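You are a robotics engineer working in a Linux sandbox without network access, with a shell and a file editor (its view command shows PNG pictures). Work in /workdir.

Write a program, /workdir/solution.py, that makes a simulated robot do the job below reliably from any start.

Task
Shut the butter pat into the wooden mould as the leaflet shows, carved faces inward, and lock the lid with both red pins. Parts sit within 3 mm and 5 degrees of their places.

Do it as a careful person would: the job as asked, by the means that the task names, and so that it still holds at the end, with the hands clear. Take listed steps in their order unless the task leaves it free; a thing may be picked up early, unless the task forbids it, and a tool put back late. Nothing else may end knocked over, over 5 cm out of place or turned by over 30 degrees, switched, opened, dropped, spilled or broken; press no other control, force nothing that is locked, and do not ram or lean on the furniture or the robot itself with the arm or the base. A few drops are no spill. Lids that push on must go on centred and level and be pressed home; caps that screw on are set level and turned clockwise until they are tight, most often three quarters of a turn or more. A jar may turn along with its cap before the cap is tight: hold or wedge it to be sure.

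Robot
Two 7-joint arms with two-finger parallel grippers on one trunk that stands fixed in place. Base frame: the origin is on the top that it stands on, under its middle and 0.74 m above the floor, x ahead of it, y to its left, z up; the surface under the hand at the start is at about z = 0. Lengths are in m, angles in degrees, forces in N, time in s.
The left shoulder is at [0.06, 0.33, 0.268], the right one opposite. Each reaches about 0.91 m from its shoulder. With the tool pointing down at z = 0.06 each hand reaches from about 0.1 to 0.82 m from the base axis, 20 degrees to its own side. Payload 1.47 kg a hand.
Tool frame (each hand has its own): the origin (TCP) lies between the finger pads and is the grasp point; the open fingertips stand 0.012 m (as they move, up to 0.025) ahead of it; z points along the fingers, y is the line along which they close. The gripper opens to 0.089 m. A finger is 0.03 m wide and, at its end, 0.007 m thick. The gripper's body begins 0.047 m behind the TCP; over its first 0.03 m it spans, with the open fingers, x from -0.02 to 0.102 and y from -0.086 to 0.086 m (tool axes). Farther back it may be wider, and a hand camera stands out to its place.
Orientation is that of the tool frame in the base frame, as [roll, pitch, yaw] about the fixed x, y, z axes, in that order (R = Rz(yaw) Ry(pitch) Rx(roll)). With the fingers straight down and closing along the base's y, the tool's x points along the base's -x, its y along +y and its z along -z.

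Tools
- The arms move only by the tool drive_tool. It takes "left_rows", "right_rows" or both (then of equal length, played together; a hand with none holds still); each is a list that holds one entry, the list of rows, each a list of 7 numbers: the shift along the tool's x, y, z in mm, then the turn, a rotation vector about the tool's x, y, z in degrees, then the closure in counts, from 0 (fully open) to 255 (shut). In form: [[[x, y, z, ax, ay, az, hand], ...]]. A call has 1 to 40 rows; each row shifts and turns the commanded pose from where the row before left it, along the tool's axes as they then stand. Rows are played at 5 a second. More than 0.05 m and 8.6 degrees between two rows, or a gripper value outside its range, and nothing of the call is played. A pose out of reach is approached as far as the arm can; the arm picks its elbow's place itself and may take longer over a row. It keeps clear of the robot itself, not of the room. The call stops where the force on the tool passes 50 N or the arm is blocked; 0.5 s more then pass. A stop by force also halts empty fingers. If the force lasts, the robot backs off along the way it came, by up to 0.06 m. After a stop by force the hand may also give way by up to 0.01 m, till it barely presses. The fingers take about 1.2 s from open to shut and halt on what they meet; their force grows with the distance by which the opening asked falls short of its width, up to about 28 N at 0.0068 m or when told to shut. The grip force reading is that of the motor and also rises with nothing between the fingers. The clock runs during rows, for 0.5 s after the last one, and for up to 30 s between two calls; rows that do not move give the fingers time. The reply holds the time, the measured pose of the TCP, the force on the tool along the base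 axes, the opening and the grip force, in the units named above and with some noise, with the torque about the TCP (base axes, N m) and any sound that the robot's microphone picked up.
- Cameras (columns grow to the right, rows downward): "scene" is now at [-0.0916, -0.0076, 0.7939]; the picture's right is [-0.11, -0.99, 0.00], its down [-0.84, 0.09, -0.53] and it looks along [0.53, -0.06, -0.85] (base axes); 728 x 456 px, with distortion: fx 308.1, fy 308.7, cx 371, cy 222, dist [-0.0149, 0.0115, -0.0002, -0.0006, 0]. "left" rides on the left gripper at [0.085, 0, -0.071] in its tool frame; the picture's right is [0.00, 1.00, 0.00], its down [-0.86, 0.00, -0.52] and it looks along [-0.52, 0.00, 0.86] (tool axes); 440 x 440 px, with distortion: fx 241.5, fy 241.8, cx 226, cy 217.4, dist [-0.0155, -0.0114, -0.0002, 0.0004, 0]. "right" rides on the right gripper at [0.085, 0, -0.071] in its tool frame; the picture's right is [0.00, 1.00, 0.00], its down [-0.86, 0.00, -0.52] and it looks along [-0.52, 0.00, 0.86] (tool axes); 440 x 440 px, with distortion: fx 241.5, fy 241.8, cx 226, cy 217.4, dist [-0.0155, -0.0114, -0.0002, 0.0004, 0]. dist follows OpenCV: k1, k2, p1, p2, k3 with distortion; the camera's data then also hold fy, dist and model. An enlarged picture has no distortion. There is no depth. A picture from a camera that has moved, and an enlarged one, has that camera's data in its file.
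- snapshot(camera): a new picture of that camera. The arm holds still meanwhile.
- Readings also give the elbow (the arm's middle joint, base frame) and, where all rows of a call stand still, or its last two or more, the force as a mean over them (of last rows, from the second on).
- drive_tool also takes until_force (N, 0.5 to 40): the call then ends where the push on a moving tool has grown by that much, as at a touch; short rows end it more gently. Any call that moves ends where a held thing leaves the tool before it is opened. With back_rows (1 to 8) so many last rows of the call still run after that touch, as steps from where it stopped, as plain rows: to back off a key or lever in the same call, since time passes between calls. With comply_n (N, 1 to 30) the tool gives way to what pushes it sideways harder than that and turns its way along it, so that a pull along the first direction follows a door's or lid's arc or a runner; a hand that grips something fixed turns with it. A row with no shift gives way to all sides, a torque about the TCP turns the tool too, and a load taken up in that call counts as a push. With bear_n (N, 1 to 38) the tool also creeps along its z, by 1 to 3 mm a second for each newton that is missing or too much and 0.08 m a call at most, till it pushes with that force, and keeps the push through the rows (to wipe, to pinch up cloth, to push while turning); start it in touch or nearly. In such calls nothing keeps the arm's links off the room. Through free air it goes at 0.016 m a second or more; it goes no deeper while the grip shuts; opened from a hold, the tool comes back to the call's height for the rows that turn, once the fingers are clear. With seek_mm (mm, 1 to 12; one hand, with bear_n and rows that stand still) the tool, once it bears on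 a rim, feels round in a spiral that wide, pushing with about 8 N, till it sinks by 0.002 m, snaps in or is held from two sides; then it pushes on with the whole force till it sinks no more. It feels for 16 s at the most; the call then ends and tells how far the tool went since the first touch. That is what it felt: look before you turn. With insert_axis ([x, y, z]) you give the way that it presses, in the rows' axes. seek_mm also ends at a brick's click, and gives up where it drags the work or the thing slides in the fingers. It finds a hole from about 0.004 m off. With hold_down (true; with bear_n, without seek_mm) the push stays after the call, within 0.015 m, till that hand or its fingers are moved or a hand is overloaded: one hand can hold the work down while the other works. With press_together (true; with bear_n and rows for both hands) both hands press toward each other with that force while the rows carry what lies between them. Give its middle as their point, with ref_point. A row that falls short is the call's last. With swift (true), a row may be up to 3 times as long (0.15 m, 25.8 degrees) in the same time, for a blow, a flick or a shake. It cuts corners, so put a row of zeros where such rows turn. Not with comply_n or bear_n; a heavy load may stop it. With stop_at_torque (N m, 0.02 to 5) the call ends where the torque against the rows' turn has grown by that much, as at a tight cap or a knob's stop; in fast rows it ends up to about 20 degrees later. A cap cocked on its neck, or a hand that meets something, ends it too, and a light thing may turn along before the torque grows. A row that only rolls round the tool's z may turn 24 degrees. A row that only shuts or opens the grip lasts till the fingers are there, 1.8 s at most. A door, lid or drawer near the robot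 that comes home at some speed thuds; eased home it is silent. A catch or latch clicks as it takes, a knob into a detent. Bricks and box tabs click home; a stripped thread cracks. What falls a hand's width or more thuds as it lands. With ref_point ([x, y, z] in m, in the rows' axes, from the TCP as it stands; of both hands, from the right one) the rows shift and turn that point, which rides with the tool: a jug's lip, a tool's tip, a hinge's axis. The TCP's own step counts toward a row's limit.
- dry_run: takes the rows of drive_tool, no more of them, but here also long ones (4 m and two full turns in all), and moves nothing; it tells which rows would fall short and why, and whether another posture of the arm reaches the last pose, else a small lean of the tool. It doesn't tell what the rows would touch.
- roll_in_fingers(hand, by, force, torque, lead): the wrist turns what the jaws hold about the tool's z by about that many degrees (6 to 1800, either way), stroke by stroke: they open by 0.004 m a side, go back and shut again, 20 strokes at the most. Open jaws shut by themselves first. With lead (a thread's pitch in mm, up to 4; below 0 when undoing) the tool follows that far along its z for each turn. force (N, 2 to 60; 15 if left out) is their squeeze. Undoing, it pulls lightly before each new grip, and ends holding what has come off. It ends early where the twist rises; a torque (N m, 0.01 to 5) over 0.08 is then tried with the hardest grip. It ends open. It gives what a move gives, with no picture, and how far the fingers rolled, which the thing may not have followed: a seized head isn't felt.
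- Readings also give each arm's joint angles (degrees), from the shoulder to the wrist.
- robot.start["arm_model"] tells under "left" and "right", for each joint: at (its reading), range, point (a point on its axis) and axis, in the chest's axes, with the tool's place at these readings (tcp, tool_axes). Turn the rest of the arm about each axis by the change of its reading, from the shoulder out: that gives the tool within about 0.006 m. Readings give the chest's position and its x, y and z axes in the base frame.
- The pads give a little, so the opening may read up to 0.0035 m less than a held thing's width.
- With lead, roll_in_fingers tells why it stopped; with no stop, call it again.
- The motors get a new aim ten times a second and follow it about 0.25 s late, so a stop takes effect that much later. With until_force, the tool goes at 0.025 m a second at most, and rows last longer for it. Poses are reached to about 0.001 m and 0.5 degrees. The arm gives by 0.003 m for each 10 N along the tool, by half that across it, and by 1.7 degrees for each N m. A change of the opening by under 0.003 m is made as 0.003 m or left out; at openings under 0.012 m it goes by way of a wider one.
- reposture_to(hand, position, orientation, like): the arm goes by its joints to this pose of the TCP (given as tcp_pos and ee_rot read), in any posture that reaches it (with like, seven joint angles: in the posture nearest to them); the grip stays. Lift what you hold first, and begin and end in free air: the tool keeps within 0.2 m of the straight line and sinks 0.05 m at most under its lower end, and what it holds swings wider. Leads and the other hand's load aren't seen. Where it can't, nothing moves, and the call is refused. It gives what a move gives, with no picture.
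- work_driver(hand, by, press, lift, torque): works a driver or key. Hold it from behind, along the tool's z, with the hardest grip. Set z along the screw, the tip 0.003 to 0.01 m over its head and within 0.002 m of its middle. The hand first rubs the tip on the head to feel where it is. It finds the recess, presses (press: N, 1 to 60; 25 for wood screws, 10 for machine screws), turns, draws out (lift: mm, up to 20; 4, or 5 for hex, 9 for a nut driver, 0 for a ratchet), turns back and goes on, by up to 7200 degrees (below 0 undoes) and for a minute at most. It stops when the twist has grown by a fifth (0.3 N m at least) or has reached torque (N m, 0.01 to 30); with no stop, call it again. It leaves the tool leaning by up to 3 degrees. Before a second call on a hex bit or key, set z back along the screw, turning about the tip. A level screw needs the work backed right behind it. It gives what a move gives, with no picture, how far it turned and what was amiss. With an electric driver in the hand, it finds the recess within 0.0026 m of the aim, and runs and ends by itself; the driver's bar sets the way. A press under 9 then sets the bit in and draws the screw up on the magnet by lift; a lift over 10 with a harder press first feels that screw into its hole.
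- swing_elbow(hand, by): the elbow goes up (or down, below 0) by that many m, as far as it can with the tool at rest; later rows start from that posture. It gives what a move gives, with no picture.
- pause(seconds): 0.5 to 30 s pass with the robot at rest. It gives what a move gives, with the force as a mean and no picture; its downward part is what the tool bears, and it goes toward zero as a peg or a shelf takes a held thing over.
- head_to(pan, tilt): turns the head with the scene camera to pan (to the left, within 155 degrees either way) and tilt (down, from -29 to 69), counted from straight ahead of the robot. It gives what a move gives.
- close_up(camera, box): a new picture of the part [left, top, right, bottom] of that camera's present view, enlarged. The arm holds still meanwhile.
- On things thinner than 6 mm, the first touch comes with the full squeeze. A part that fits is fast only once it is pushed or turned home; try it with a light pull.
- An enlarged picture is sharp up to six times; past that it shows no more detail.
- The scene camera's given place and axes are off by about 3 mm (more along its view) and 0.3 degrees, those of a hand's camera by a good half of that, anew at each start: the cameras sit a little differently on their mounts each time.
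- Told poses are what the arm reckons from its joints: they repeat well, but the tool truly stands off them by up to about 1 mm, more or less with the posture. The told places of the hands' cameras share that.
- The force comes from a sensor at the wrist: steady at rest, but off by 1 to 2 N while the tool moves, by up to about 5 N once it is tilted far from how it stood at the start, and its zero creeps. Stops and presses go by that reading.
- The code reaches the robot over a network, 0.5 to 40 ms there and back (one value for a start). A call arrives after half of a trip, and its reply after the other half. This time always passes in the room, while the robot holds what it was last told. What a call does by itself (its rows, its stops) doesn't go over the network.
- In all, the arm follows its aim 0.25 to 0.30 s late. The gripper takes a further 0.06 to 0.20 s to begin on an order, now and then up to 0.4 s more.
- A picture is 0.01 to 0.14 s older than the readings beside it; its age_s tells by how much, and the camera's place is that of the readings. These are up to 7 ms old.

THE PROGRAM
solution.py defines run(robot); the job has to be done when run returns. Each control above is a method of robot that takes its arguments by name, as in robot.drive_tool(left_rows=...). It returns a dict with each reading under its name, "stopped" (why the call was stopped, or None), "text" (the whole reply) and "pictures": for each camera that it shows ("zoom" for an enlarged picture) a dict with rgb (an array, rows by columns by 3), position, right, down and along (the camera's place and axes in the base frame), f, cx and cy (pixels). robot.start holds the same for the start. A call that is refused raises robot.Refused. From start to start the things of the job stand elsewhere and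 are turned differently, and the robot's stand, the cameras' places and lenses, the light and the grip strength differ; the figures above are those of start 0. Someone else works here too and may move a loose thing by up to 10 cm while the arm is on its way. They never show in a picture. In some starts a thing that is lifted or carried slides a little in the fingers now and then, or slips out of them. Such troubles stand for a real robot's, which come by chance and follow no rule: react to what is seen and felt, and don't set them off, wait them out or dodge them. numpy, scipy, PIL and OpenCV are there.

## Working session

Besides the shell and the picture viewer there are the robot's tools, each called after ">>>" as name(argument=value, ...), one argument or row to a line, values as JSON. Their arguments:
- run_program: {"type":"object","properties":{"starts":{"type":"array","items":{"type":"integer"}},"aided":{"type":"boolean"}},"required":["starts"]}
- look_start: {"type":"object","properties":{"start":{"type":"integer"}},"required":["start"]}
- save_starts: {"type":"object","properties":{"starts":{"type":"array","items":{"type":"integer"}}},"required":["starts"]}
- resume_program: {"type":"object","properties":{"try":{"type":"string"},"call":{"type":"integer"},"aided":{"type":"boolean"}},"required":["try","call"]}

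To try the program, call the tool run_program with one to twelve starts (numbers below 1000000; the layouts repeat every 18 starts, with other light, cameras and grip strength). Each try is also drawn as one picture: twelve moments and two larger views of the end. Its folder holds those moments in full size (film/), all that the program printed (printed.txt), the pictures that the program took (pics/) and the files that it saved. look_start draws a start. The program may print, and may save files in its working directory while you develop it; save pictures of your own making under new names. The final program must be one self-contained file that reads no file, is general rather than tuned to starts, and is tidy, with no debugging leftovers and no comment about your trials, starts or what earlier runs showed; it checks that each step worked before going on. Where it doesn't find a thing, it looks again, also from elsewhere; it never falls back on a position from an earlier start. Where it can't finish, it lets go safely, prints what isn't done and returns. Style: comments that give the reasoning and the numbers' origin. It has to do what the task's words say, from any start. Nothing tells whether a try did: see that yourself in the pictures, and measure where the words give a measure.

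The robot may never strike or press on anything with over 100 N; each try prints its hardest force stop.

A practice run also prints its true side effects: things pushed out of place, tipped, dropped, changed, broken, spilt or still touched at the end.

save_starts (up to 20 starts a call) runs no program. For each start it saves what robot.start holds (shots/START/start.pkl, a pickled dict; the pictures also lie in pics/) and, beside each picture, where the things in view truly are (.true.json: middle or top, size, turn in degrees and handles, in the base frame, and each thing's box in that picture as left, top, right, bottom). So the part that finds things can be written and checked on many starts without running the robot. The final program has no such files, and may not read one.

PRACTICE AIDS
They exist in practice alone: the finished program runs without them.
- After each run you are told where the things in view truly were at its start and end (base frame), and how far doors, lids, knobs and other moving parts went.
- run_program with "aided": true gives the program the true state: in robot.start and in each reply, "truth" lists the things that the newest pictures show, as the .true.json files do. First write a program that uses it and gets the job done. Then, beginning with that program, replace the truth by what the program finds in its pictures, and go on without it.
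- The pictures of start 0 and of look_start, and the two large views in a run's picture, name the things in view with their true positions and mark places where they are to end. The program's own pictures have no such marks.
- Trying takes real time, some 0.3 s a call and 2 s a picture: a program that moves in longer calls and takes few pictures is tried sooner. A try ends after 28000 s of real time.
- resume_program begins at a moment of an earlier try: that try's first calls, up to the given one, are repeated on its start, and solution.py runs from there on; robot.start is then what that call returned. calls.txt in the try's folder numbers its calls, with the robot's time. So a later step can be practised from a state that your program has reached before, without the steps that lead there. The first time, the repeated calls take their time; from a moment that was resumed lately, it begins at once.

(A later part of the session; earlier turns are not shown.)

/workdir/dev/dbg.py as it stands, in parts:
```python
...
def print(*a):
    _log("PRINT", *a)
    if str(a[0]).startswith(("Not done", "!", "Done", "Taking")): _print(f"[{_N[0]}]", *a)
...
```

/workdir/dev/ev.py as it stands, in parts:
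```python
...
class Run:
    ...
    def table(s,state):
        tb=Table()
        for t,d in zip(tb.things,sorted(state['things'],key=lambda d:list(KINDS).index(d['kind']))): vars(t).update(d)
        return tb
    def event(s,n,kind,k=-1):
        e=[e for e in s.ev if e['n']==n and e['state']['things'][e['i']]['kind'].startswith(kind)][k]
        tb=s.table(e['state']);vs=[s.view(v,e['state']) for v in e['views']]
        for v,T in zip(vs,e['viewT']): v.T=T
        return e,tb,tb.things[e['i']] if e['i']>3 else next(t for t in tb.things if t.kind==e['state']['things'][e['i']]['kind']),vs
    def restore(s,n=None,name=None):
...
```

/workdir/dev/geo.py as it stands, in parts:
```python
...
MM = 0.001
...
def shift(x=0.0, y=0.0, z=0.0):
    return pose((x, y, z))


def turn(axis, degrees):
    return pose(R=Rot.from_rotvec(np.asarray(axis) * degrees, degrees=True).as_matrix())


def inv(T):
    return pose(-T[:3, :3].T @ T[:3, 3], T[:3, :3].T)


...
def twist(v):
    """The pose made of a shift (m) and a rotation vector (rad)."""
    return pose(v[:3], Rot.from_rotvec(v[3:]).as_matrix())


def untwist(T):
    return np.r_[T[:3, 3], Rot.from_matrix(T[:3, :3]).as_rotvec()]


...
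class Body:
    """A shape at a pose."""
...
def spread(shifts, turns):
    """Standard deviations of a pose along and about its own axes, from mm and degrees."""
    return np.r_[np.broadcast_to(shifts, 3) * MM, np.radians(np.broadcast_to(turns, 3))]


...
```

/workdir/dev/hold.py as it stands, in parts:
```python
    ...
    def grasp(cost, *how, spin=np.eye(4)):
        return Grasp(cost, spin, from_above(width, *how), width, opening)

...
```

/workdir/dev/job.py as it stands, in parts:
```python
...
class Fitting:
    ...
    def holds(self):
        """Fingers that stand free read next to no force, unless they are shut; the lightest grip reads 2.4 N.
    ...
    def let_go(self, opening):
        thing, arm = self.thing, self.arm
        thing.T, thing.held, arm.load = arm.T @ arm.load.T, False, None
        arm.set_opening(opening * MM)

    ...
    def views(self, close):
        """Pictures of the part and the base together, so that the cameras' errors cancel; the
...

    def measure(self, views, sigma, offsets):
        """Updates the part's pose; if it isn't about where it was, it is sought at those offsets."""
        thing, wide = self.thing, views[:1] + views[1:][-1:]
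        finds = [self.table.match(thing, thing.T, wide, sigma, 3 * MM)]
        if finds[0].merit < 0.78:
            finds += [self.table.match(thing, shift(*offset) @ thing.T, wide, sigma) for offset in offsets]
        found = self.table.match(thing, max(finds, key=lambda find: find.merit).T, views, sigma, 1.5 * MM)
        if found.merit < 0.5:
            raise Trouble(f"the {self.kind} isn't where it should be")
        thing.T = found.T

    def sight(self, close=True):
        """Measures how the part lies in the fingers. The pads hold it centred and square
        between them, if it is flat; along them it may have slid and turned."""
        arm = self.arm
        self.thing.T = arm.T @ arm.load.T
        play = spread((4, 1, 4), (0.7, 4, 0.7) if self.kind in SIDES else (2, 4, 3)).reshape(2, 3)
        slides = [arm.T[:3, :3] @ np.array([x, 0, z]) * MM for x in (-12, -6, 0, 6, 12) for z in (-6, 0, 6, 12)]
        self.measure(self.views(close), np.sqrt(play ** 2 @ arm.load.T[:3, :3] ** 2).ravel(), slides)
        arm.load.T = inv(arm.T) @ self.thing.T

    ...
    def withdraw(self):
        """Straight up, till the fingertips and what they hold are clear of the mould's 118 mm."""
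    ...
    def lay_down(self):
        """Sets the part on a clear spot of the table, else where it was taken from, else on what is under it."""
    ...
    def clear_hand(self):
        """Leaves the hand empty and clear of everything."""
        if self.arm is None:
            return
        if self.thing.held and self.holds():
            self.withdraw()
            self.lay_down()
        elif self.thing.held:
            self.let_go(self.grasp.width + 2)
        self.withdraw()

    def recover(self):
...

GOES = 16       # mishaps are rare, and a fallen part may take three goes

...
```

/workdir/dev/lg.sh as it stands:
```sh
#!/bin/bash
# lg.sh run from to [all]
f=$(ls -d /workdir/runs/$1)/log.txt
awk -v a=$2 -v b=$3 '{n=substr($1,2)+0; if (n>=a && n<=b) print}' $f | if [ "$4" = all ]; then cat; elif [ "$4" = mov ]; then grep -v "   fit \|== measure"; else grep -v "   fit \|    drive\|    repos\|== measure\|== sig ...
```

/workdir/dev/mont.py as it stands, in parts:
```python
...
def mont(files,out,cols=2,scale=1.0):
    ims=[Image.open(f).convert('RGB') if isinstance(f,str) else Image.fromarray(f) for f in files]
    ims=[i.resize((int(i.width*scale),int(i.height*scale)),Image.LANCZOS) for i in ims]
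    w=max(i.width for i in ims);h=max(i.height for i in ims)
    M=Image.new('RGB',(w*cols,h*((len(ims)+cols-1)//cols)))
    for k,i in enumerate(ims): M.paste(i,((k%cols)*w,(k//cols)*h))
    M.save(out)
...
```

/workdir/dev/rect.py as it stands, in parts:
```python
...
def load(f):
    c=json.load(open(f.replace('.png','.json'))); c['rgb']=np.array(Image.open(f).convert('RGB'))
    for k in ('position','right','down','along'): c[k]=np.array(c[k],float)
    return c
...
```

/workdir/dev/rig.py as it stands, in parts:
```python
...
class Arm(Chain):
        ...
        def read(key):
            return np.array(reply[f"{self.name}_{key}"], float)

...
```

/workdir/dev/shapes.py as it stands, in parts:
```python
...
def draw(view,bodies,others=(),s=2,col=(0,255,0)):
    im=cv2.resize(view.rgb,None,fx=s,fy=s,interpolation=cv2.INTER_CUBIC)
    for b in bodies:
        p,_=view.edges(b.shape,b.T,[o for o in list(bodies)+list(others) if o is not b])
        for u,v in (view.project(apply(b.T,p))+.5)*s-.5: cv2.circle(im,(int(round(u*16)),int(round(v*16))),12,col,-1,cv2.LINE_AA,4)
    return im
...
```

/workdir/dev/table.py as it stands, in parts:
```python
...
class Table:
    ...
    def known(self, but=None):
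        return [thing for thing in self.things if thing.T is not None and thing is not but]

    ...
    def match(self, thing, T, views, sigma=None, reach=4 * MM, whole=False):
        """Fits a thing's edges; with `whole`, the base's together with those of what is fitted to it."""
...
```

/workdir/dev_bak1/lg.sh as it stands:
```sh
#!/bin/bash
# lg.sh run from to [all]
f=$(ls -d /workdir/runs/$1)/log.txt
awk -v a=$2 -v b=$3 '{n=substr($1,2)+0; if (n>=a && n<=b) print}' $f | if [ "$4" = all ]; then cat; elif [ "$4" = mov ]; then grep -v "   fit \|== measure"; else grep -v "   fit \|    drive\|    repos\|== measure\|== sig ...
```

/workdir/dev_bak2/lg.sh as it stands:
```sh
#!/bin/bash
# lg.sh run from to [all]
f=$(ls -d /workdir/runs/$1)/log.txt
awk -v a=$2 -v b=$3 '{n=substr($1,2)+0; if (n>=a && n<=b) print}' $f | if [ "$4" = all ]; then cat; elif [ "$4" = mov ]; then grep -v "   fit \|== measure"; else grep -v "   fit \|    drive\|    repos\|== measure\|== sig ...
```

```bash
cd /workdir; cat dev/ev.py | head -60; cat dev/table.py
```

```text
import sys,glob,pickle,json,time; sys.path.insert(0,'/workdir/dev')
from job import *
from mont import mont
from shapes import draw
from PIL import Image
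np.set_printoptions(precision=2,suppress=True,linewidth=170)
class Run:
    def __init__(s,name):
        s.dir=glob.glob(f'/workdir/runs/{name}')[0];s.log=pickle.load(open(s.dir+'/log.pkl','rb'));s.ev=s.log['events']
        ns=[int(l.split()[0]) for l in open(s.dir+'/calls.txt') if l.split()[-1] in('snapshot','close_up')]
        fs=[f for f in sorted(glob.glob(s.dir+'/pics/*.png'),key=lambda f:int(f.split('/')[-1].split('_')[0])) if '/000_' not in f];s.files=dict(zip(ns[::-1],fs[::-1]))
    def pic(s,n,cam='*'):
        f=s.files[n];d=json.load(open(f[:-3]+'json'));d['rgb']=np.array(Image.open(f).convert('RGB'));return d
    def view(s,nv,state):
        n,name=nv;a=state['arms'][name=='right']
        return View(s.pic(n),a['correction'],[Body(hand_shape(round(a['opening']/MM)),a['T']) for a in state['arms']])
    def table(s,state):
        tb=Table()
        for t,d in zip(tb.things,sorted(state['things'],key=lambda d:list(KINDS).index(d['kind']))): vars(t).update(d)
        return tb
    def event(s,n,kind,k=-1):
        e=[e for e in s.ev if e['n']==n and e['state']['things'][e['i']]['kind'].startswith(kind)][k]
        tb=s.table(e['state']);vs=[s.view(v,e['state']) for v in e['views']]
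        for v,T in zip(vs,e['viewT']): v.T=T
        return e,tb,tb.things[e['i']] if e['i']>3 else next(t for t in tb.things if t.kind==e['state']['things'][e['i']]['kind']),vs
    def restore(s,n=None,name=None):
        st=s.log['last'] if n is None else s.log['states'][n,name] if name else [v for k,v in s.log['states'].items() if k[0]==n][-1]
        class Fake: start=s.log['start']
        rig=Rig(Fake);tb=s.table(st);rig.area=st['area'];held=[t for t in tb.things if t.held]
        for a,d in zip(rig.arms,st['arms']):
            vars(a).update(d)
            if a.load is not None: a.load=Body(held[0].shape,a.load)
        sc=Scout(rig,tb,Planner(rig,tb));f=None
        if st['fitting']:
            d=st['fitting'];f=Fitting(sc,d['kind']);f.seat,f.grasp=d['seat'],d.get('grasp') and Grasp(*d['grasp']);f.thing=None if d['thing'] is None else tb.things[d['thing']]
            f.arm,f.watcher=(next((a for a in rig.arms if a.name==d[k]),None) for k in('arm','watcher'))
        return rig,tb,sc,f
    def overview(s,n):
        """n: the last close_up call"""
        ch=[Chain(k,s.log['start']) for k in('left','right')]
        return mosaic(View(s.pic(n-4)),[View(s.pic(k)) for k in range(n-3,n+1)]).cover(np.concatenate([c.balls(PARKED,hand_balls(.03)) for c in ch]+[NECK[:5]]))
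def P(T): return "None" if T is None else f"({T[0,3]*1e3:.1f},{T[1,3]*1e3:.1f},{T[2,3]*1e3:.1f} y{heading(T):.1f} t{math.degrees(math.acos(min(1,abs(T[2,2])))):.1f})"
if __name__=='__main__':
    ims=[]
    for spec in sys.argv[1:]:
        name,n,kind=spec.split(':');e,tb,th,views=Run(name).event(int(n),kind)
        ims+=[draw(v,[Body(th.shape,e['T'])],tb.known(th),1.5) for v in views]
    mont(ims,'/workdir/pics/a.png',min(3,len(ims)),1 if len(ims)<3 else .8)
from see import *


# ---------------------------------------------------------------------------------------------
# What lies where
# ---------------------------------------------------------------------------------------------

SIDES = ("tall side", "low side")
PARTS = SIDES + ("lid", "butter", "pin")
FLAT = ("base", "board", "rack")
# The part of the table that the hands can reach.
TABLE = np.array([(0.03, -0.72), (0.95, 0.6)])
# For each kind: the turn after which it looks the same again, the height (mm) at which it is
# kept (on the table, on the 10 mm board or rack, in a cradle), and the least score of a find.
KINDS = {"leaflet": (360, 0, 0.36), "base": (180, 0, 0.36), "board": (360, 0, 0.18), "rack": (180, 0, 0.2),
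         "tall side": (180, 10, 0.4), "low side": (180, 10, 0.45), "lid": (180, 10, 0.36),
         "butter": (1, 10, 0.27), "pin": (180, 27, 0.36)}
ROUND_ABOUT = {"pin": 0, "butter": 2}       # the axis about which a turn doesn't show
RUMMAGE = 0.15                              # how far round a spot a fallen part is sought


class Thing(Body):
    def __init__(self, kind):
        super().__init__(SHAPES[kind], None)        # no pose while it isn't found
        self.kind = kind
        self.faced = kind not in SIDES              # a side's pose has the carved face on +y once this is set
        self.seat = None                            # its pose on the base once it is fitted
        self.held = False
        self.last = None                            # its last pose, once it has gone missing
        self.fallen = False                         # it may lie any way round, and on anything


def attitudes(kind):
    """Lists of the ways in which a part may lie, as turns: first on level ground, then propped up on something."""
    if kind in ROUND_ABOUT:
        level, tilts = [(0, 0)] + [(0, 90)] * (kind == "butter"), itertools.product((0,), range(0, 91, 15))
    else:
        level, tilts = [(0, 0), (90, 0)], itertools.product(range(0, 181, 18), (0, 18, -18, 38, -38, 62, -62))
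    return [[turn(Y, pitch) @ turn(X, roll) for roll, pitch in group] for group in (level, [tilt for tilt in tilts if tilt not in level])]


def levelled(thing, T):
    """The same pose of a round part, turned so that its y axis is level and its z axis doesn't point down."""
    if thing.kind not in ROUND_ABOUT:
        return T
    axis = T[:3, ROUND_ABOUT[thing.kind]] * (1 if thing.kind == "pin" or T[2, 2] > 0 else -1)
    y = unit(np.cross(Z, axis + 1e-6 * X))
    R = np.c_[axis, y, np.cross(axis, y)] if thing.kind == "pin" else np.c_[np.cross(y, axis), y, axis]
    return pose(apply(T, thing.shape.middle), R) @ shift(*-thing.shape.middle)


def edge_gap(body, others):
    """The least distance of a body's edges from the table and the others; negative where it sticks in one."""
    points = apply(body.T, body.shape.points)
    return min([points[:, 2].min()] + [other.shape.distance(apply(inv(other.T), points)).min() for other in others])


def joined(bodies):
    """One shape made of several, for the search."""
    return Shape([apply(body.T, hull.points) / MM for body in bodies for hull in body.shape.hulls], 5)


class Table:
    def __init__(self):
        self.things = [Thing(kind) for kind in KINDS for _ in range(2 if kind in SIDES or kind == "pin" else 1)]
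        self.leaflet, self.base, self.board, self.rack = self.things[:4]
        self.moulds = {}

    def known(self, but=None):
        return [thing for thing in self.things if thing.T is not None and thing is not but]

    def standing(self, but=None):
        return [thing for thing in self.known(but) if not thing.held]

    def loose(self, *kinds):
        return [thing for thing in self.standing() if thing.kind in kinds and thing.seat is None]

    def fitted(self, *kinds):
        return [thing for thing in self.things if thing.seat is not None and (not kinds or thing.kind in kinds)]

    def put(self, thing, T):
        """Sets a pose; what is fitted to the thing or stands on it goes along."""
        if thing is self.base:
            for part in self.fitted():
                part.T = None if T is None else T @ part.seat
        elif thing in (self.board, self.rack) and thing.T is not None and T is not None:
            for part in self.loose(*PARTS):
                if self.over(thing, part.middle):
                    part.T = T @ inv(thing.T) @ part.T
        thing.T = T

    def lose(self, thing):
        if thing.T is not None:
            thing.last, thing.held, thing.seat = thing.T, False, None
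            self.put(thing, None)

    def over(self, tray, point):
        return tray.T is not None and tray.shape.distance(apply(inv(tray.T), np.r_[point[:2], 5 * MM])) < 0

    def play(self, thing):
        """How far a resting thing's pose may be from a level guess. Lid and butter may lie aslant on
        the board's edge; sides and pins show too little of their height and tilt to leave them free."""
        if thing.fallen:        # it was measured from two sides
            return spread(2, 2)
        if thing.kind in ("lid", "butter"):
            return spread(5, (6, 6, 3))
        if thing.kind == "pin":
            return spread((5, 5, 1), (1, 0.5, 4))
        return spread((5, 5, 0.7), (1, 0.3, 3) if thing.kind in SIDES else (0.2, 0.2, 3))

    def match(self, thing, T, views, sigma=None, reach=4 * MM, whole=False):
        """Fits a thing's edges; with `whole`, the base's together with those of what is fitted to it."""
        sigma = np.array(self.play(thing) if sigma is None else sigma)
        if thing.kind in ROUND_ABOUT:
            sigma[3 + ROUND_ABOUT[thing.kind]] = 1e-4
        others = [other for other in self.known(thing) if other.kind != "leaflet" or thing.kind != "board"]
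        if whole and thing is self.base:
            return fit(self.outline(thing), T, views, sigma, [other for other in others if other.seat is None], reach)
        return fit(thing.shape, T, views, sigma, others, reach)

    def cradle(self, point, turned=0):
        """The pose of a pin in the cradle at that point, if there is one."""
        cradles = [self.board.T @ turn(Z, turned) @ shift(x * MM, -65 * MM, 27 * MM) @ turn(Z, 90)
                   for x in CRADLES if self.board.T is not None]
        return next((T for T in cradles if np.linalg.norm(T[:3, 3] - point) < 0.015), None)

    def rested(self, thing, T, view):
        """One view hardly tells a thing's height, so this slides it along the line of sight till it
        rests on what is under it: the table, the board, the rack or a cradle."""
        height, trays = KINDS[thing.kind][1] * MM, (self.board, self.rack)
        if height and all(tray.T is not None for tray in trays):
            ray = T[:3, 3] - view.eye
            kept = T[:3, 3] + ray * (height - T[2, 3]) / ray[2]
            if thing.kind != "pin" or all(self.cradle(kept, turned) is None for turned in (0, 180)):
                height = 10 * MM * any(self.over(tray, kept) for tray in trays) - thing.shape.low[2]
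        ray = T[:3, 3] - view.eye
        return shift(*(ray * (height - T[2, 3]) / ray[2])) @ T

    def settled(self, thing, T, within):
        """Sets a stray part down on what is under it, if that changes its height by less than `within`.
        What a shift of 2 mm would clear is beside it, not under it."""
        others = [other for other in self.standing(thing) if other is not self.leaflet]
        poses = [shift(z=lift) @ T for lift in np.arange(-within, within, 0.5 * MM)]
        asides = [shift(*offset) for offset in np.array([(0, 0, 0)] + round_piece([(2, 0)], 6)) * MM]
        lowest = next((P for P in poses if any(edge_gap(Body(thing.shape, aside @ P), others) > 0 for aside in asides)), poses[0])
        return T if lowest is poses[0] else lowest

    def taken(self, thing, T):
        """Whether another thing is known to be where this one would be."""
        middle = apply(T, thing.shape.middle)
        if thing.kind in FLAT:
            return any(np.linalg.norm(other.middle - middle) < 0.12 for other in self.standing(thing) if other.kind in FLAT)
        return any(np.linalg.norm(other.middle - middle) < 0.025 or other.shape.distance(apply(inv(other.T), middle)) < 2 * MM
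                   for other in self.standing(thing) if other.kind in PARTS)

    # ----- close by

    def track(self, thing, view, within):
        """Updates a thing that is within that distance of its last pose; tells whether it was there."""
        found = self.match(thing, thing.T, [view])
        if thing.fallen:
            found = max(found, self.match(thing, thing.T, [view], reach=8 * MM), key=lambda f: f.merit)
        elif found.merit < 0.75:
            search = Search(view, thing.T[:2, 3] - within, thing.T[:2, 3] + within, 2 * MM if within < 0.05 else 3 * MM, thing.shape.radius + 0.02)
            yaws = heading(thing.T) + (np.arange(-12, 13, 2) if within < 0.05 else np.arange(-60, 61, 3)) * (thing.kind != "butter")
            rest = shift(z=self.rested(thing, thing.T, view)[2, 3])
            starts = [self.rested(thing, T, view) for _, T in likeliest([search], self.outline(thing), rest, np.unique(yaws), count=3)]
            if thing is self.base and self.fitted():
                starts = [self.match(thing, T, [view], whole=True).T for T in starts]
            finds = [self.match(thing, T, [view]) for T in starts if not self.taken(thing, T)]
            found = max([found] + finds, key=lambda f: f.merit)
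        if found.merit < 0.58:
            return False
        stray = thing.fallen or thing.kind == "pin" and self.cradle(thing.middle) is None
        self.put(thing, self.settled(thing, found.T, 4 * MM) if stray else found.T)
        return True

    def align(self, view, mark):
        """Shifts a view till it agrees with the known pose of a thing; tells whether it shows that thing."""
        found = self.match(mark, mark.T, [view], spread(4, (0.3, 0.3, 1)), 7 * MM)
        if found.match > 0.55 and found.seen > 0.15:
            view.T = mark.T @ inv(found.T) @ view.T
            return True
        return False

    def track_around(self, thing, view):
        """Updates a thing and its neighbours; tells whether it, and the rack that holds it, were there."""
        near = [other for other in self.standing() if other.seat is None and other is not self.leaflet
                and np.linalg.norm(other.middle - thing.middle) < other.shape.radius + 0.06]
        there = {other: self.track(other, view, 0.02) for other in near}
        return there[thing] and (thing.kind not in SIDES or there.get(self.rack, True))

    def outline(self, thing):
        """The shape to search for: the base with what is fitted to it."""
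        parts = tuple(self.fitted())
        if thing is not self.base or not parts:
            return thing.shape
        if parts not in self.moulds:
            self.moulds[parts] = joined([Body(thing.shape, np.eye(4))] + [Body(part.shape, part.seat) for part in parts])
        return self.moulds[parts]

    # ----- anywhere

    def candidates(self, thing, search):
        """Lists of (score, pose): first where the thing is kept before use, then from all of the table."""
        period, height, _ = KINDS[thing.kind]
        shapes = [(self.outline(thing), period, COLOURS[thing.kind])]
        if thing.kind in SIDES and self.rack.T is not None:
            yield [(1.0, self.rack.T @ shift(0, y * MM, 10 * MM)) for y in SLOTS]
        if thing is self.base and self.fitted():
            shapes = [(self.outline(thing), 360, None)]
        if thing is self.rack and len(self.fitted()) < 3:       # the sides hide most of it, so it is sought with them
            sides = [Body(SHAPES[kind], shift(0, y * MM, 10 * MM)) for kind, y in zip(2 * SIDES, SLOTS)]
            shapes.insert(0, (joined([Body(thing.shape, np.eye(4))] + sides), 360, None))
        for shape, period, colour in shapes:
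            # The yaw's step moves the outline by one cell or so.
            yaws = np.arange(0, period, np.clip(math.degrees(1.25 * search.cell / np.linalg.norm(shape.high[:2])), 2, 8))
            best = likeliest([search], shape, shift(z=height * MM), yaws, colour, 10 if thing.kind in SIDES else 5)
            yield [(score, self.rested(thing, T, search.view)) for score, T in best]

    def seek(self, thing, search, least):
        """The best fit of a thing that matches at least that well, or None."""
        for starts in self.candidates(thing, search):
            finds = [(score, self.match(thing, T, [search.view], reach=5 * MM, whole=True))
                     for score, T in starts if score > KINDS[thing.kind][2] and not self.taken(thing, T)]
            finds = [(score * (0.5 + f.match), f) for score, f in finds if f.match > least and not self.taken(thing, f.T)]
            if finds:
                return max(finds, key=lambda find: find[0])[1]
        return None

    def survey(self, view, low, high):
        """Seeks, in that rectangle of the table, what is missing and what the view doesn't show where it was."""
        search = Search(view, low, high, 4 * MM, 0.24)
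        for thing in self.things:
            if thing.held or thing.seat is not None or thing.fallen and thing.T is not None:
                continue
            least = 0.7 if thing.kind in SIDES else 0.3
            if thing.T is not None:
                there = self.match(thing, thing.T, [view], reach=7 * MM, whole=True)
                if there.seen < 0.15 or there.match > 0.6:
                    continue
                least = max(least, there.match + 0.15)
            found = self.seek(thing, search, least)
            if found and (thing.T is None or apart(thing.T, found.T)[0] > 0.02):
                thing.T, thing.faced, thing.fallen = None, thing.kind not in SIDES, False
                self.put(thing, found.T)
        self.cradle_pins()
        self.read_faces(view)

    def resting_poses(self, thing, views, spot):
        """Lists of poses to try for a part that may lie any way round, the likeliest lists first."""
        yield [thing.last]
        searches = [Search(view, spot[:2] - RUMMAGE, spot[:2] + RUMMAGE, 3.5 * MM, 0.09, steepest=0.8) for view in views]
        shape, lifts = thing.shape, np.array([0, 10, 20, 32, 46, 62, 78, 90]) * MM      # up to the lid's top
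        for turns in attitudes(thing.kind):
            starts = []
            for R in turns:
                rest = R @ shift(*-shape.middle)
                rest[2, 3] -= apply(rest, shape.corners)[:, 2].min()
                starts += likeliest(searches, shape, rest, np.arange(0, 360, 7.5), COLOURS[thing.kind], 4, lifts)
            yield [T for _, T in sorted(starts, key=lambda start: -start[0])[:30]]

    def rummage(self, thing, views, spot):
        """Seeks a missing part round the spot, however it lies; tells whether it is there."""
        others, finds, best = [other for other in self.standing(thing) if other is not self.leaflet], [], None
        firm = [other for other in others if other.kind in FLAT or other.seat is not None]      # it may have knocked the rest aside
        for starts in self.resting_poses(thing, views, spot):
            for T in starts:
                found = self.match(thing, self.match(thing, T, views, spread(8, 10), 8 * MM).T, views, spread(4, 5), 3 * MM)
                # Two cameras may be 3 mm off each, which makes 12 mm in height.
                body = Body(thing.shape, self.settled(thing, found.T, 12 * MM) if found.merit > 0.68 else found.T)
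                if edge_gap(body, firm) > -3.5 * MM and edge_gap(body, others) < 4 * MM and not self.taken(thing, body.T):
                    finds.append(found._replace(T=body.T))      # it neither sticks in something nor floats
            best = max(finds, key=lambda f: (f.merit - 0.45) * (0.3 + f.seen), default=None)
            if best and best.merit > 0.8:
                break
        if best is None or best.merit < 0.68:       # with so many poses to choose from, clutter can match up to 0.63
            return False
        thing.T, thing.fallen = levelled(thing, best.T), True
        if thing.kind in SIDES:     # one that came straight down has its faces as before
            thing.T = min(thing.T, thing.T @ turn(Z, 180), key=lambda T: apart(T, thing.last)[1])
            thing.faced &= bool(apart(thing.T, thing.last)[1] < 20 and np.linalg.norm((thing.T - thing.last)[:2, 3]) < 0.015)
        return True

    def cradle_pins(self):
        """The board's outline is the same either way round, and a far pin is a few pixels: each sets the other right."""
        if self.board.T is not None:
            if any(self.cradle(pin.middle, 180) is not None for pin in self.loose("pin")):
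                self.board.T = self.board.T @ turn(Z, 180)
            for pin in self.loose("pin"):
                cradle = self.cradle(pin.middle)
                pin.T = pin.T if cradle is None or pin.fallen else cradle

    def read_faces(self, view):
        for side in self.standing():
            if not side.faced:
                found = self.match(side, side.T, [view])
                face = found.match > 0.65 and carved_face(view, side.kind, found.T, self.known(side))
                if face:
                    side.T, side.faced = found.T @ turn(Z, 90 - 90 * face), True

    def sort_sides(self, view):
        """From a slant, tall and low sides can be told apart, and their faces read."""
        if self.rack.T is not None:
            self.track(self.rack, view, 0.02)
        unread = [side for side in self.things if side.kind in SIDES and side.seat is None and (side.T is None or not (side.faced or side.fallen))]
        places = [side.T for side in unread]

        def merit(order):
            for side, T in zip(unread, order):
                side.T, side.faced, side.fallen = T, False, False
            return sum(self.match(side, side.T, [view]).match for side in unread if side.T is not None)

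        talls = sum(side.kind == SIDES[0] for side in unread)
        orders = [[places[i] for i in chosen + tuple(set(range(len(places))) - set(chosen))]
                  for chosen in itertools.combinations(range(len(places)), talls)]
        merit(max(orders, key=merit))
        self.read_faces(view)
```

```bash
cd /workdir; python3 - <<'E'
p='dev/job.py';s=open(p).read()
def rep(a,b):
    global s
    assert s.count(a)==1,a
    s=s.replace(a,b)
rep('''    def measure(self, views, sigma, offsets):
        """Updates the part's pose; if it isn't about where it was, it is sought at those offsets."""
''','''    def measure(self, views, sigma, offsets, yaws=(0,)):
        """Updates the part's pose; if it isn't about where it was, it is sought at those offsets and turns."""
''')
rep('''            finds += [self.table.match(thing, shift(*offset) @ thing.T, wide, sigma) for offset in offsets]
''','''            finds += [self.table.match(thing, shift(*offset) @ thing.T @ turn(Z, yaw), wide, sigma) for offset in offsets for yaw in yaws]
''')
rep('''        between them, if it is flat; along them it may have slid and turned."""''','''        between them, if it is flat; along them it may have slid and turned. The lid's knob is round."""''')
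rep('''        self.measure(self.views(close), np.sqrt(play ** 2 @ arm.load.T[:3, :3] ** 2).ravel(), slides)
''','''        yaws = (0, 5, -5, 10, -10) if self.kind == "lid" else (0,)
        self.measure(self.views(close), np.sqrt(play ** 2 @ arm.load.T[:3, :3] ** 2).ravel(), slides, yaws)
''')
rep('''        if self.thing.held and self.holds():
            self.withdraw()
            self.lay_down()
        elif self.thing.held:
            self.let_go(self.grasp.width + 2)
        self.withdraw()
''','''        if self.thing.held and self.holds():
            self.withdraw()
        if self.thing.held:
            self.lay_down() if self.holds() else self.let_go(self.grasp.width + 2)
        self.withdraw()
''')
rep('GOES = 16       # mishaps are rare, and a fallen part may take three goes','GOES = 20       # enough for most parts to fall once: a fallen part may take three goes')
open(p,'w').write(s)
E
cat > dev/q6.py <<'E'
from ev import *
for name,n in (('023_start101',898),('021_start84',415)):
    R=Run(name);e,tb,th,views=R.event(n,'lid',0);rig,_,sc,f=R.restore(n-2 if (n-2,'sight') in R.log['states'] else n,'sight') if 0 else (None,)*4
    arm=e['state']['arms'][e['state']['fitting']['arm']=='right'];sigma=e['args'][0][0];t0=time.time()
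    slides=[arm['T'][:3,:3]@np.array([x,0,z])*MM for x in (-12,-6,0,6,12) for z in (-6,0,6,12)]
    finds=[(tb.match(th,shift(*o)@e['T0']@turn(Z,y),views,sigma),y) for o in slides for y in (0,5,-5,10,-10)]
    b,y=max(finds,key=lambda f:f[0].merit);b2=tb.match(th,b.T,views,sigma,1.5*MM)
    print(name,b.merit,y,b2.merit,untwist(inv(e['T0'])@b2.T)*[1e3,1e3,1e3,57.3,57.3,57.3],time.time()-t0,sum(f.merit>.7 for f,_ in finds))
E
cd dev; python3 q6.py
```

```text
023_start101 0.85704514379227 5 0.8588126051517769 [-0.33 -1.52  0.26 -0.24 -0.07  6.09] 12.100332975387573 3
021_start84 0.6779676659461954 -5 0.6820590276883862 [-1.63 -0.94  2.36  2.72  0.41 -3.94] 10.651731729507446 0
```

```bash
cd /workdir/dev; cat > q6.py <<'E'
from ev import *
for name,n in (('021_start84',415),):
    R=Run(name);e,tb,th,views=R.event(n,'lid',0)
    arm=e['state']['arms'][e['state']['fitting']['arm']=='right'];sigma=e['args'][0][0];t0=time.time();print(sigma*[1e3,1e3,1e3,57.3,57.3,57.3])
    slides=[arm['T'][:3,:3]@np.array([x,0,z])*MM for x in (-12,-6,0,6,12) for z in (-6,0,6,12)]
    finds=[(tb.match(th,shift(*o)@e['T0']@turn(Z,y),views,sigma),y) for o in slides for y in (-5,)]
    b,y=max(finds,key=lambda f:f[0].merit)
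    for i in range(4):
        b=tb.match(th,b.T,views,sigma,[1.5,4,4,1.5][i]*MM)
        print(name,b.merit,y,untwist(inv(e['T0'])@b.T)*[1e3,1e3,1e3,57.3,57.3,57.3])
    mont([draw(v,[Body(th.shape,b.T)],tb.known(th),1.8) for v in views],'/workdir/pics/a.png',2,1)
E
python3 q6.py; sed -n '/^def fit/,/^def /p' geo.py see.py
```

```text
[1.   4.   4.   4.   2.08 2.94]
021_start84 0.6820590276883862 -5 [-1.63 -0.94  2.36  2.72  0.41 -3.94]
021_start84 0.678959298632302 -5 [-1.64 -0.94  2.36  2.72  0.41 -3.94]
021_start84 0.6776687816942255 -5 [-1.64 -0.95  2.36  2.72  0.41 -3.94]
021_start84 0.6817309886984276 -5 [-1.63 -0.94  2.36  2.72  0.41 -3.94]
def fit(shape, T, views, sigma, others=(), reach=4 * MM, prior=None):
    """Draws the shape's edges onto the pictures' edges by robust least squares, seeking them
    within `reach` at first and ever closer. `sigma` ties the pose to the prior.

    Gives the pose, how well the edge points in view match (0 to 1), what share is in view, and a
    merit to compare poses by: there, points that alone tell of the pose count for more, and a
    match of few points is drawn toward the 0.3 that chance gives."""
    prior = T if prior is None else prior
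    scales = [view.scale(apply(T, shape.middle)) for view in views]
    # An edge matches within a pixel, or within the 0.35 mm by which a model may be off.
    tolerances = [max(1.0, 0.35 * MM * scale) for scale in scales]
    rounds = 2 + max(0, math.ceil(math.log(max(reach * s / (1.5 * t) for s, t in zip(scales, tolerances))) / math.log(1.7)))
    for k in range(rounds):
        rows = []
        for view, scale, tolerance in zip(views, scales, tolerances):
            points, along = view.edges(shape, T, others)
            if len(points):
                r = max(1.5 * tolerance, reach * scale / 1.7 ** k)
                normal, offset, contrast = view.edge_offsets(apply(T, points), along @ T[:3, :3].T, r)
                rate = view.pixel_rates(apply(T, points), normal) @ T[:3, :3]
                rows.append(np.c_[np.c_[rate, np.cross(points, rate), offset, 0 * offset + r] / tolerance, contrast])
        if not rows:
            return Fit(T, 0.0, 0.0, 0.0)
        table = np.concatenate(rows)
        J, offset, r, weight = table[:, :6], table[:, 6], table[:, 7], np.clip((table[:, 8] - 0.008) / 0.04, 0, 1)
        drift, step = untwist(inv(prior) @ T), np.zeros(6)
        for width in (r, r / 2, r / 3, r / 3):
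            w = weight / (1 + ((offset - J @ step) / width) ** 2) ** 2 / np.maximum(1.0, r / 2) ** 2
            step = np.linalg.solve(J.T * w @ J + np.diag(sigma ** -2.0), J.T * w @ offset - drift / sigma ** 2)
        T = T @ twist(step)
    whole = sum(len(shape.edges_from(apply(inv(T), view.eye))[0]) for view in views)
    matches = (abs(offset - J @ step) < 1) * np.sqrt(weight)
    leverage = (J @ np.linalg.inv(J.T @ J + np.diag(sigma ** -2.0)) * J).sum(1)
    merit = (matches.mean() + np.average(matches, weights=leverage)) / 2
    return Fit(T, matches.mean(), min(1.0, len(offset) / whole), (merit * len(offset) + 0.3 * 15) / (len(offset) + 15))
from parts import *


# ---------------------------------------------------------------------------------------------
# Finding things in pictures
# ---------------------------------------------------------------------------------------------

# Colours are taken against the table's own, which takes out exposure and colour cast: mean and
# spread of log green, log red/green and log blue/green, sampled from the things' tops.
DARK = (-0.6, 0.13, 0.05), (0.25, 0.07, 0.09)
PALE = (0.0, -0.04, 0.02), (0.25, 0.06, 0.08)
COLOURS = {"base": DARK, "rack": DARK, "board": DARK, "tall side": PALE, "low side": PALE, "lid": PALE,
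           "butter": ((0.22, -0.10, -0.15), (0.2, 0.05, 0.06)), "pin": ((-0.8, 0.55, 0.22), (0.4, 0.15, 0.15)),
           "leaflet": ((0.1, -0.08, 0.18), (0.3, 0.06, 0.07))}


def mosaic(wide, tiles):
```

View /workdir/pics/a.png

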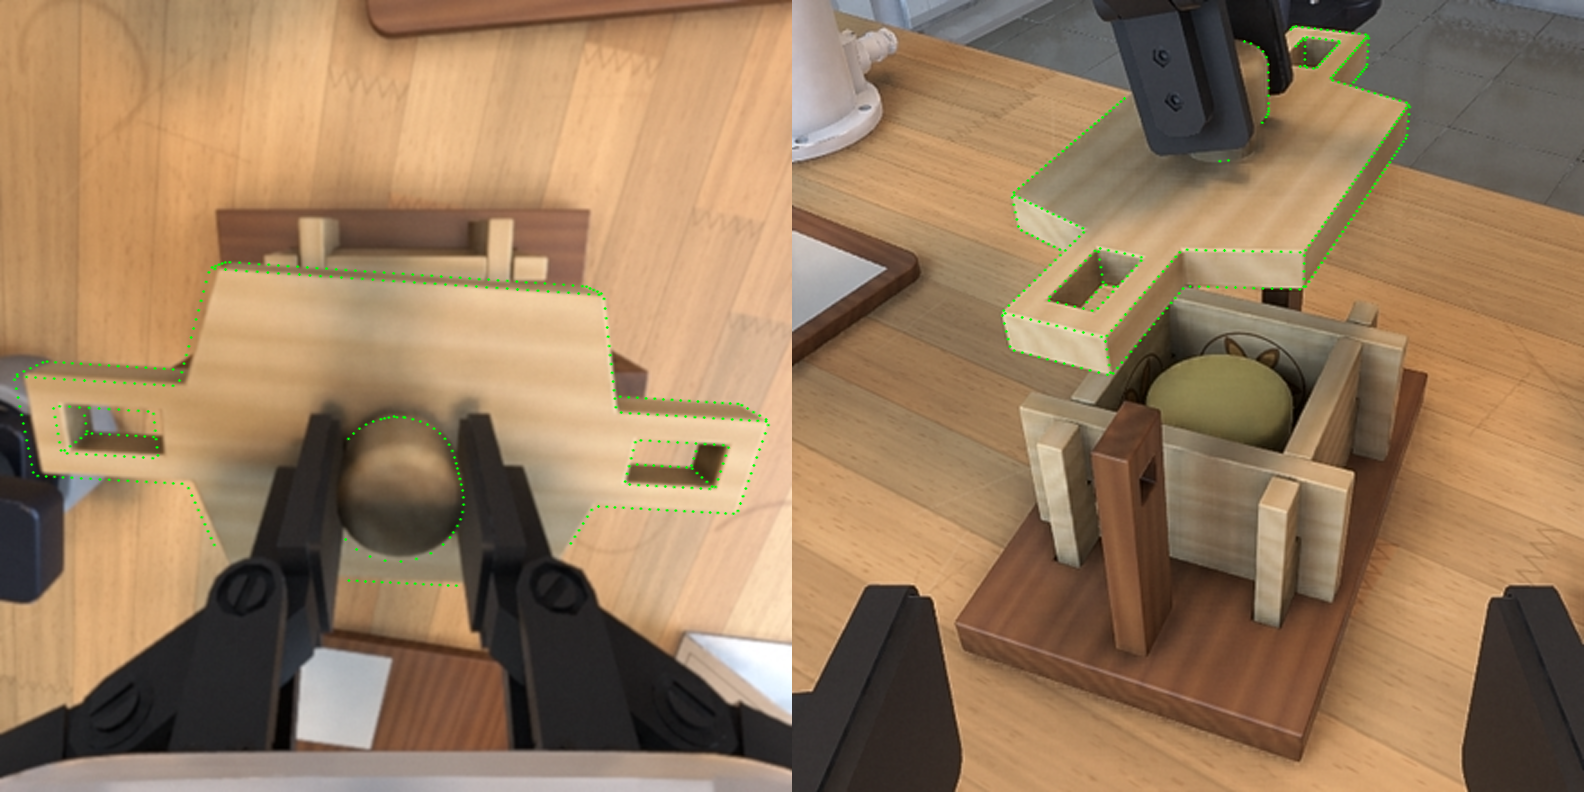

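```bash
cd /workdir/dev; cat > q6.py <<'E'
from ev import *
for name,n in (('021_start84',415),):
    R=Run(name);e,tb,th,views=R.event(n,'lid',0)
    arm=e['state']['arms'][e['state']['fitting']['arm']=='right'];sigma=e['args'][0][0];t0=time.time()
    T=e['T0']@twist(np.array([-1.63,-.94,2.36,2.72,.41,-3.94])/[1e3,1e3,1e3,57.3,57.3,57.3])
    rg=np.random.default_rng(0)
    for vs in (views,views[:1],views[1:]):
        fs=[tb.match(th,T@twist(rg.normal(0,1,6)*spread(1.5,1.5)),vs,sigma) for _ in range(25)]
        for b in sorted(fs,key=lambda f:-f.merit)[:3]: print(len(vs),round(b.merit,2),untwist(inv(e['T0'])@b.T)*[1e3,1e3,1e3,57.3,57.3,57.3])
E
python3 q6.py; ./lg.sh 021_start84 400 415 all | grep -v "fit lid 2" | tail -22
```

```text
2 0.68 [-1.68 -0.95  2.34  2.72  0.41 -3.94]
2 0.68 [-1.65 -0.95  2.35  2.72  0.41 -3.94]
2 0.68 [-1.63 -0.94  2.36  2.73  0.41 -3.94]
1 0.82 [-0.54 -1.54  0.6   2.09  0.32 -4.12]
1 0.82 [-0.52 -1.56  0.6   2.03  0.3  -4.11]
1 0.82 [-0.53 -1.55  0.6   2.07  0.29 -4.11]
1 0.91 [-2.45 -1.3   1.93  2.57  0.51 -3.98]
1 0.91 [-2.19 -1.19  2.08  2.63  0.46 -3.94]
1 0.91 [-2.45 -1.3   1.93  2.56  0.52 -3.98]
[411 559s]      fit base 1 m0.86 q0.75 s0.13 (214.5,110.2,-0.8 y11.2 t0.2) [ 1.05 -1.13 -0.12  0.05 -0.02  0.18]
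[411 559s]      fit base 1 m0.72 q0.68 s0.20 (215.5,109.8,-0.1 y10.8 t0.0) [ 0.03 -1.3  -0.13  0.04 -0.01 -0.19]
[411 559s]      fit base 1 m0.55 q0.47 s0.22 (206.7,108.4,0.0 y11.0 t0.0) [-0.63 -0.55  0.01  0.01 -0.01  0.04]
[411 559s]      fit base 1 m0.57 q0.50 s0.23 (225.7,112.0,-0.0 y11.0 t0.0) [ 0.65  0.84 -0.03  0.04  0.01 -0.02]
[411 559s]      fit base 1 m0.89 q0.78 s0.13 (214.3,110.1,-0.1 y11.2 t0.1) [-1.16  0.53 -0.01  0.08 -0.    0.41]
[411 559s]      fit base 1 m0.67 q0.51 s0.13 (210.1,109.3,0.0 y11.2 t0.0) [ 3.47  0.23 -0.    0.01  0.01  0.19]
[411 559s]      fit base 1 m0.58 q0.49 s0.15 (224.5,112.1,-0.0 y11.2 t0.1) [-1.17  0.35  0.03  0.02 -0.01  0.21]
[412 562s]     repos l 0 (334.8,689.6,499.4 y54.6 t3.9) F[ 0.1 -0.9  0.4] o66.1 g0.1  dq5
[413 566s]     repos l 0 (412.3,229.9,205.0 y-149.0 t76.1) F[ 0.9 -0.5 -1.7] o66.4 g0.1  dq0
[413 566s] == insert lid
[413 566s] == sight lid
[414 566s]      fit base 1 m0.83 q0.76 s0.14 (214.6,110.2,-0.2 y11.2 t0.2) [ 0.36 -0.01 -0.06  0.09  0.04  0.03]
[415 566s]      fit base 1 m0.85 q0.85 s0.50 (213.7,111.6,-2.4 y10.8 t0.1) [-0.62  1.58 -2.22 -0.1  -0.02 -0.42]
[415 566s] == measure lid   
[415 566s] TROUBLE in measure the lid isn't where it should be
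[415 566s] TROUBLE in sight the lid isn't where it should be
[415 566s] TROUBLE in insert the lid isn't where it should be
[415 566s] TROUBLE in run the lid isn't where it should be
[415 566s] PRINT Taking stock again, as the lid isn't where it should be.
[415 566s] == recover lid
[415 566s] == clear_hand lid
[415 566s] == withdraw lid
```

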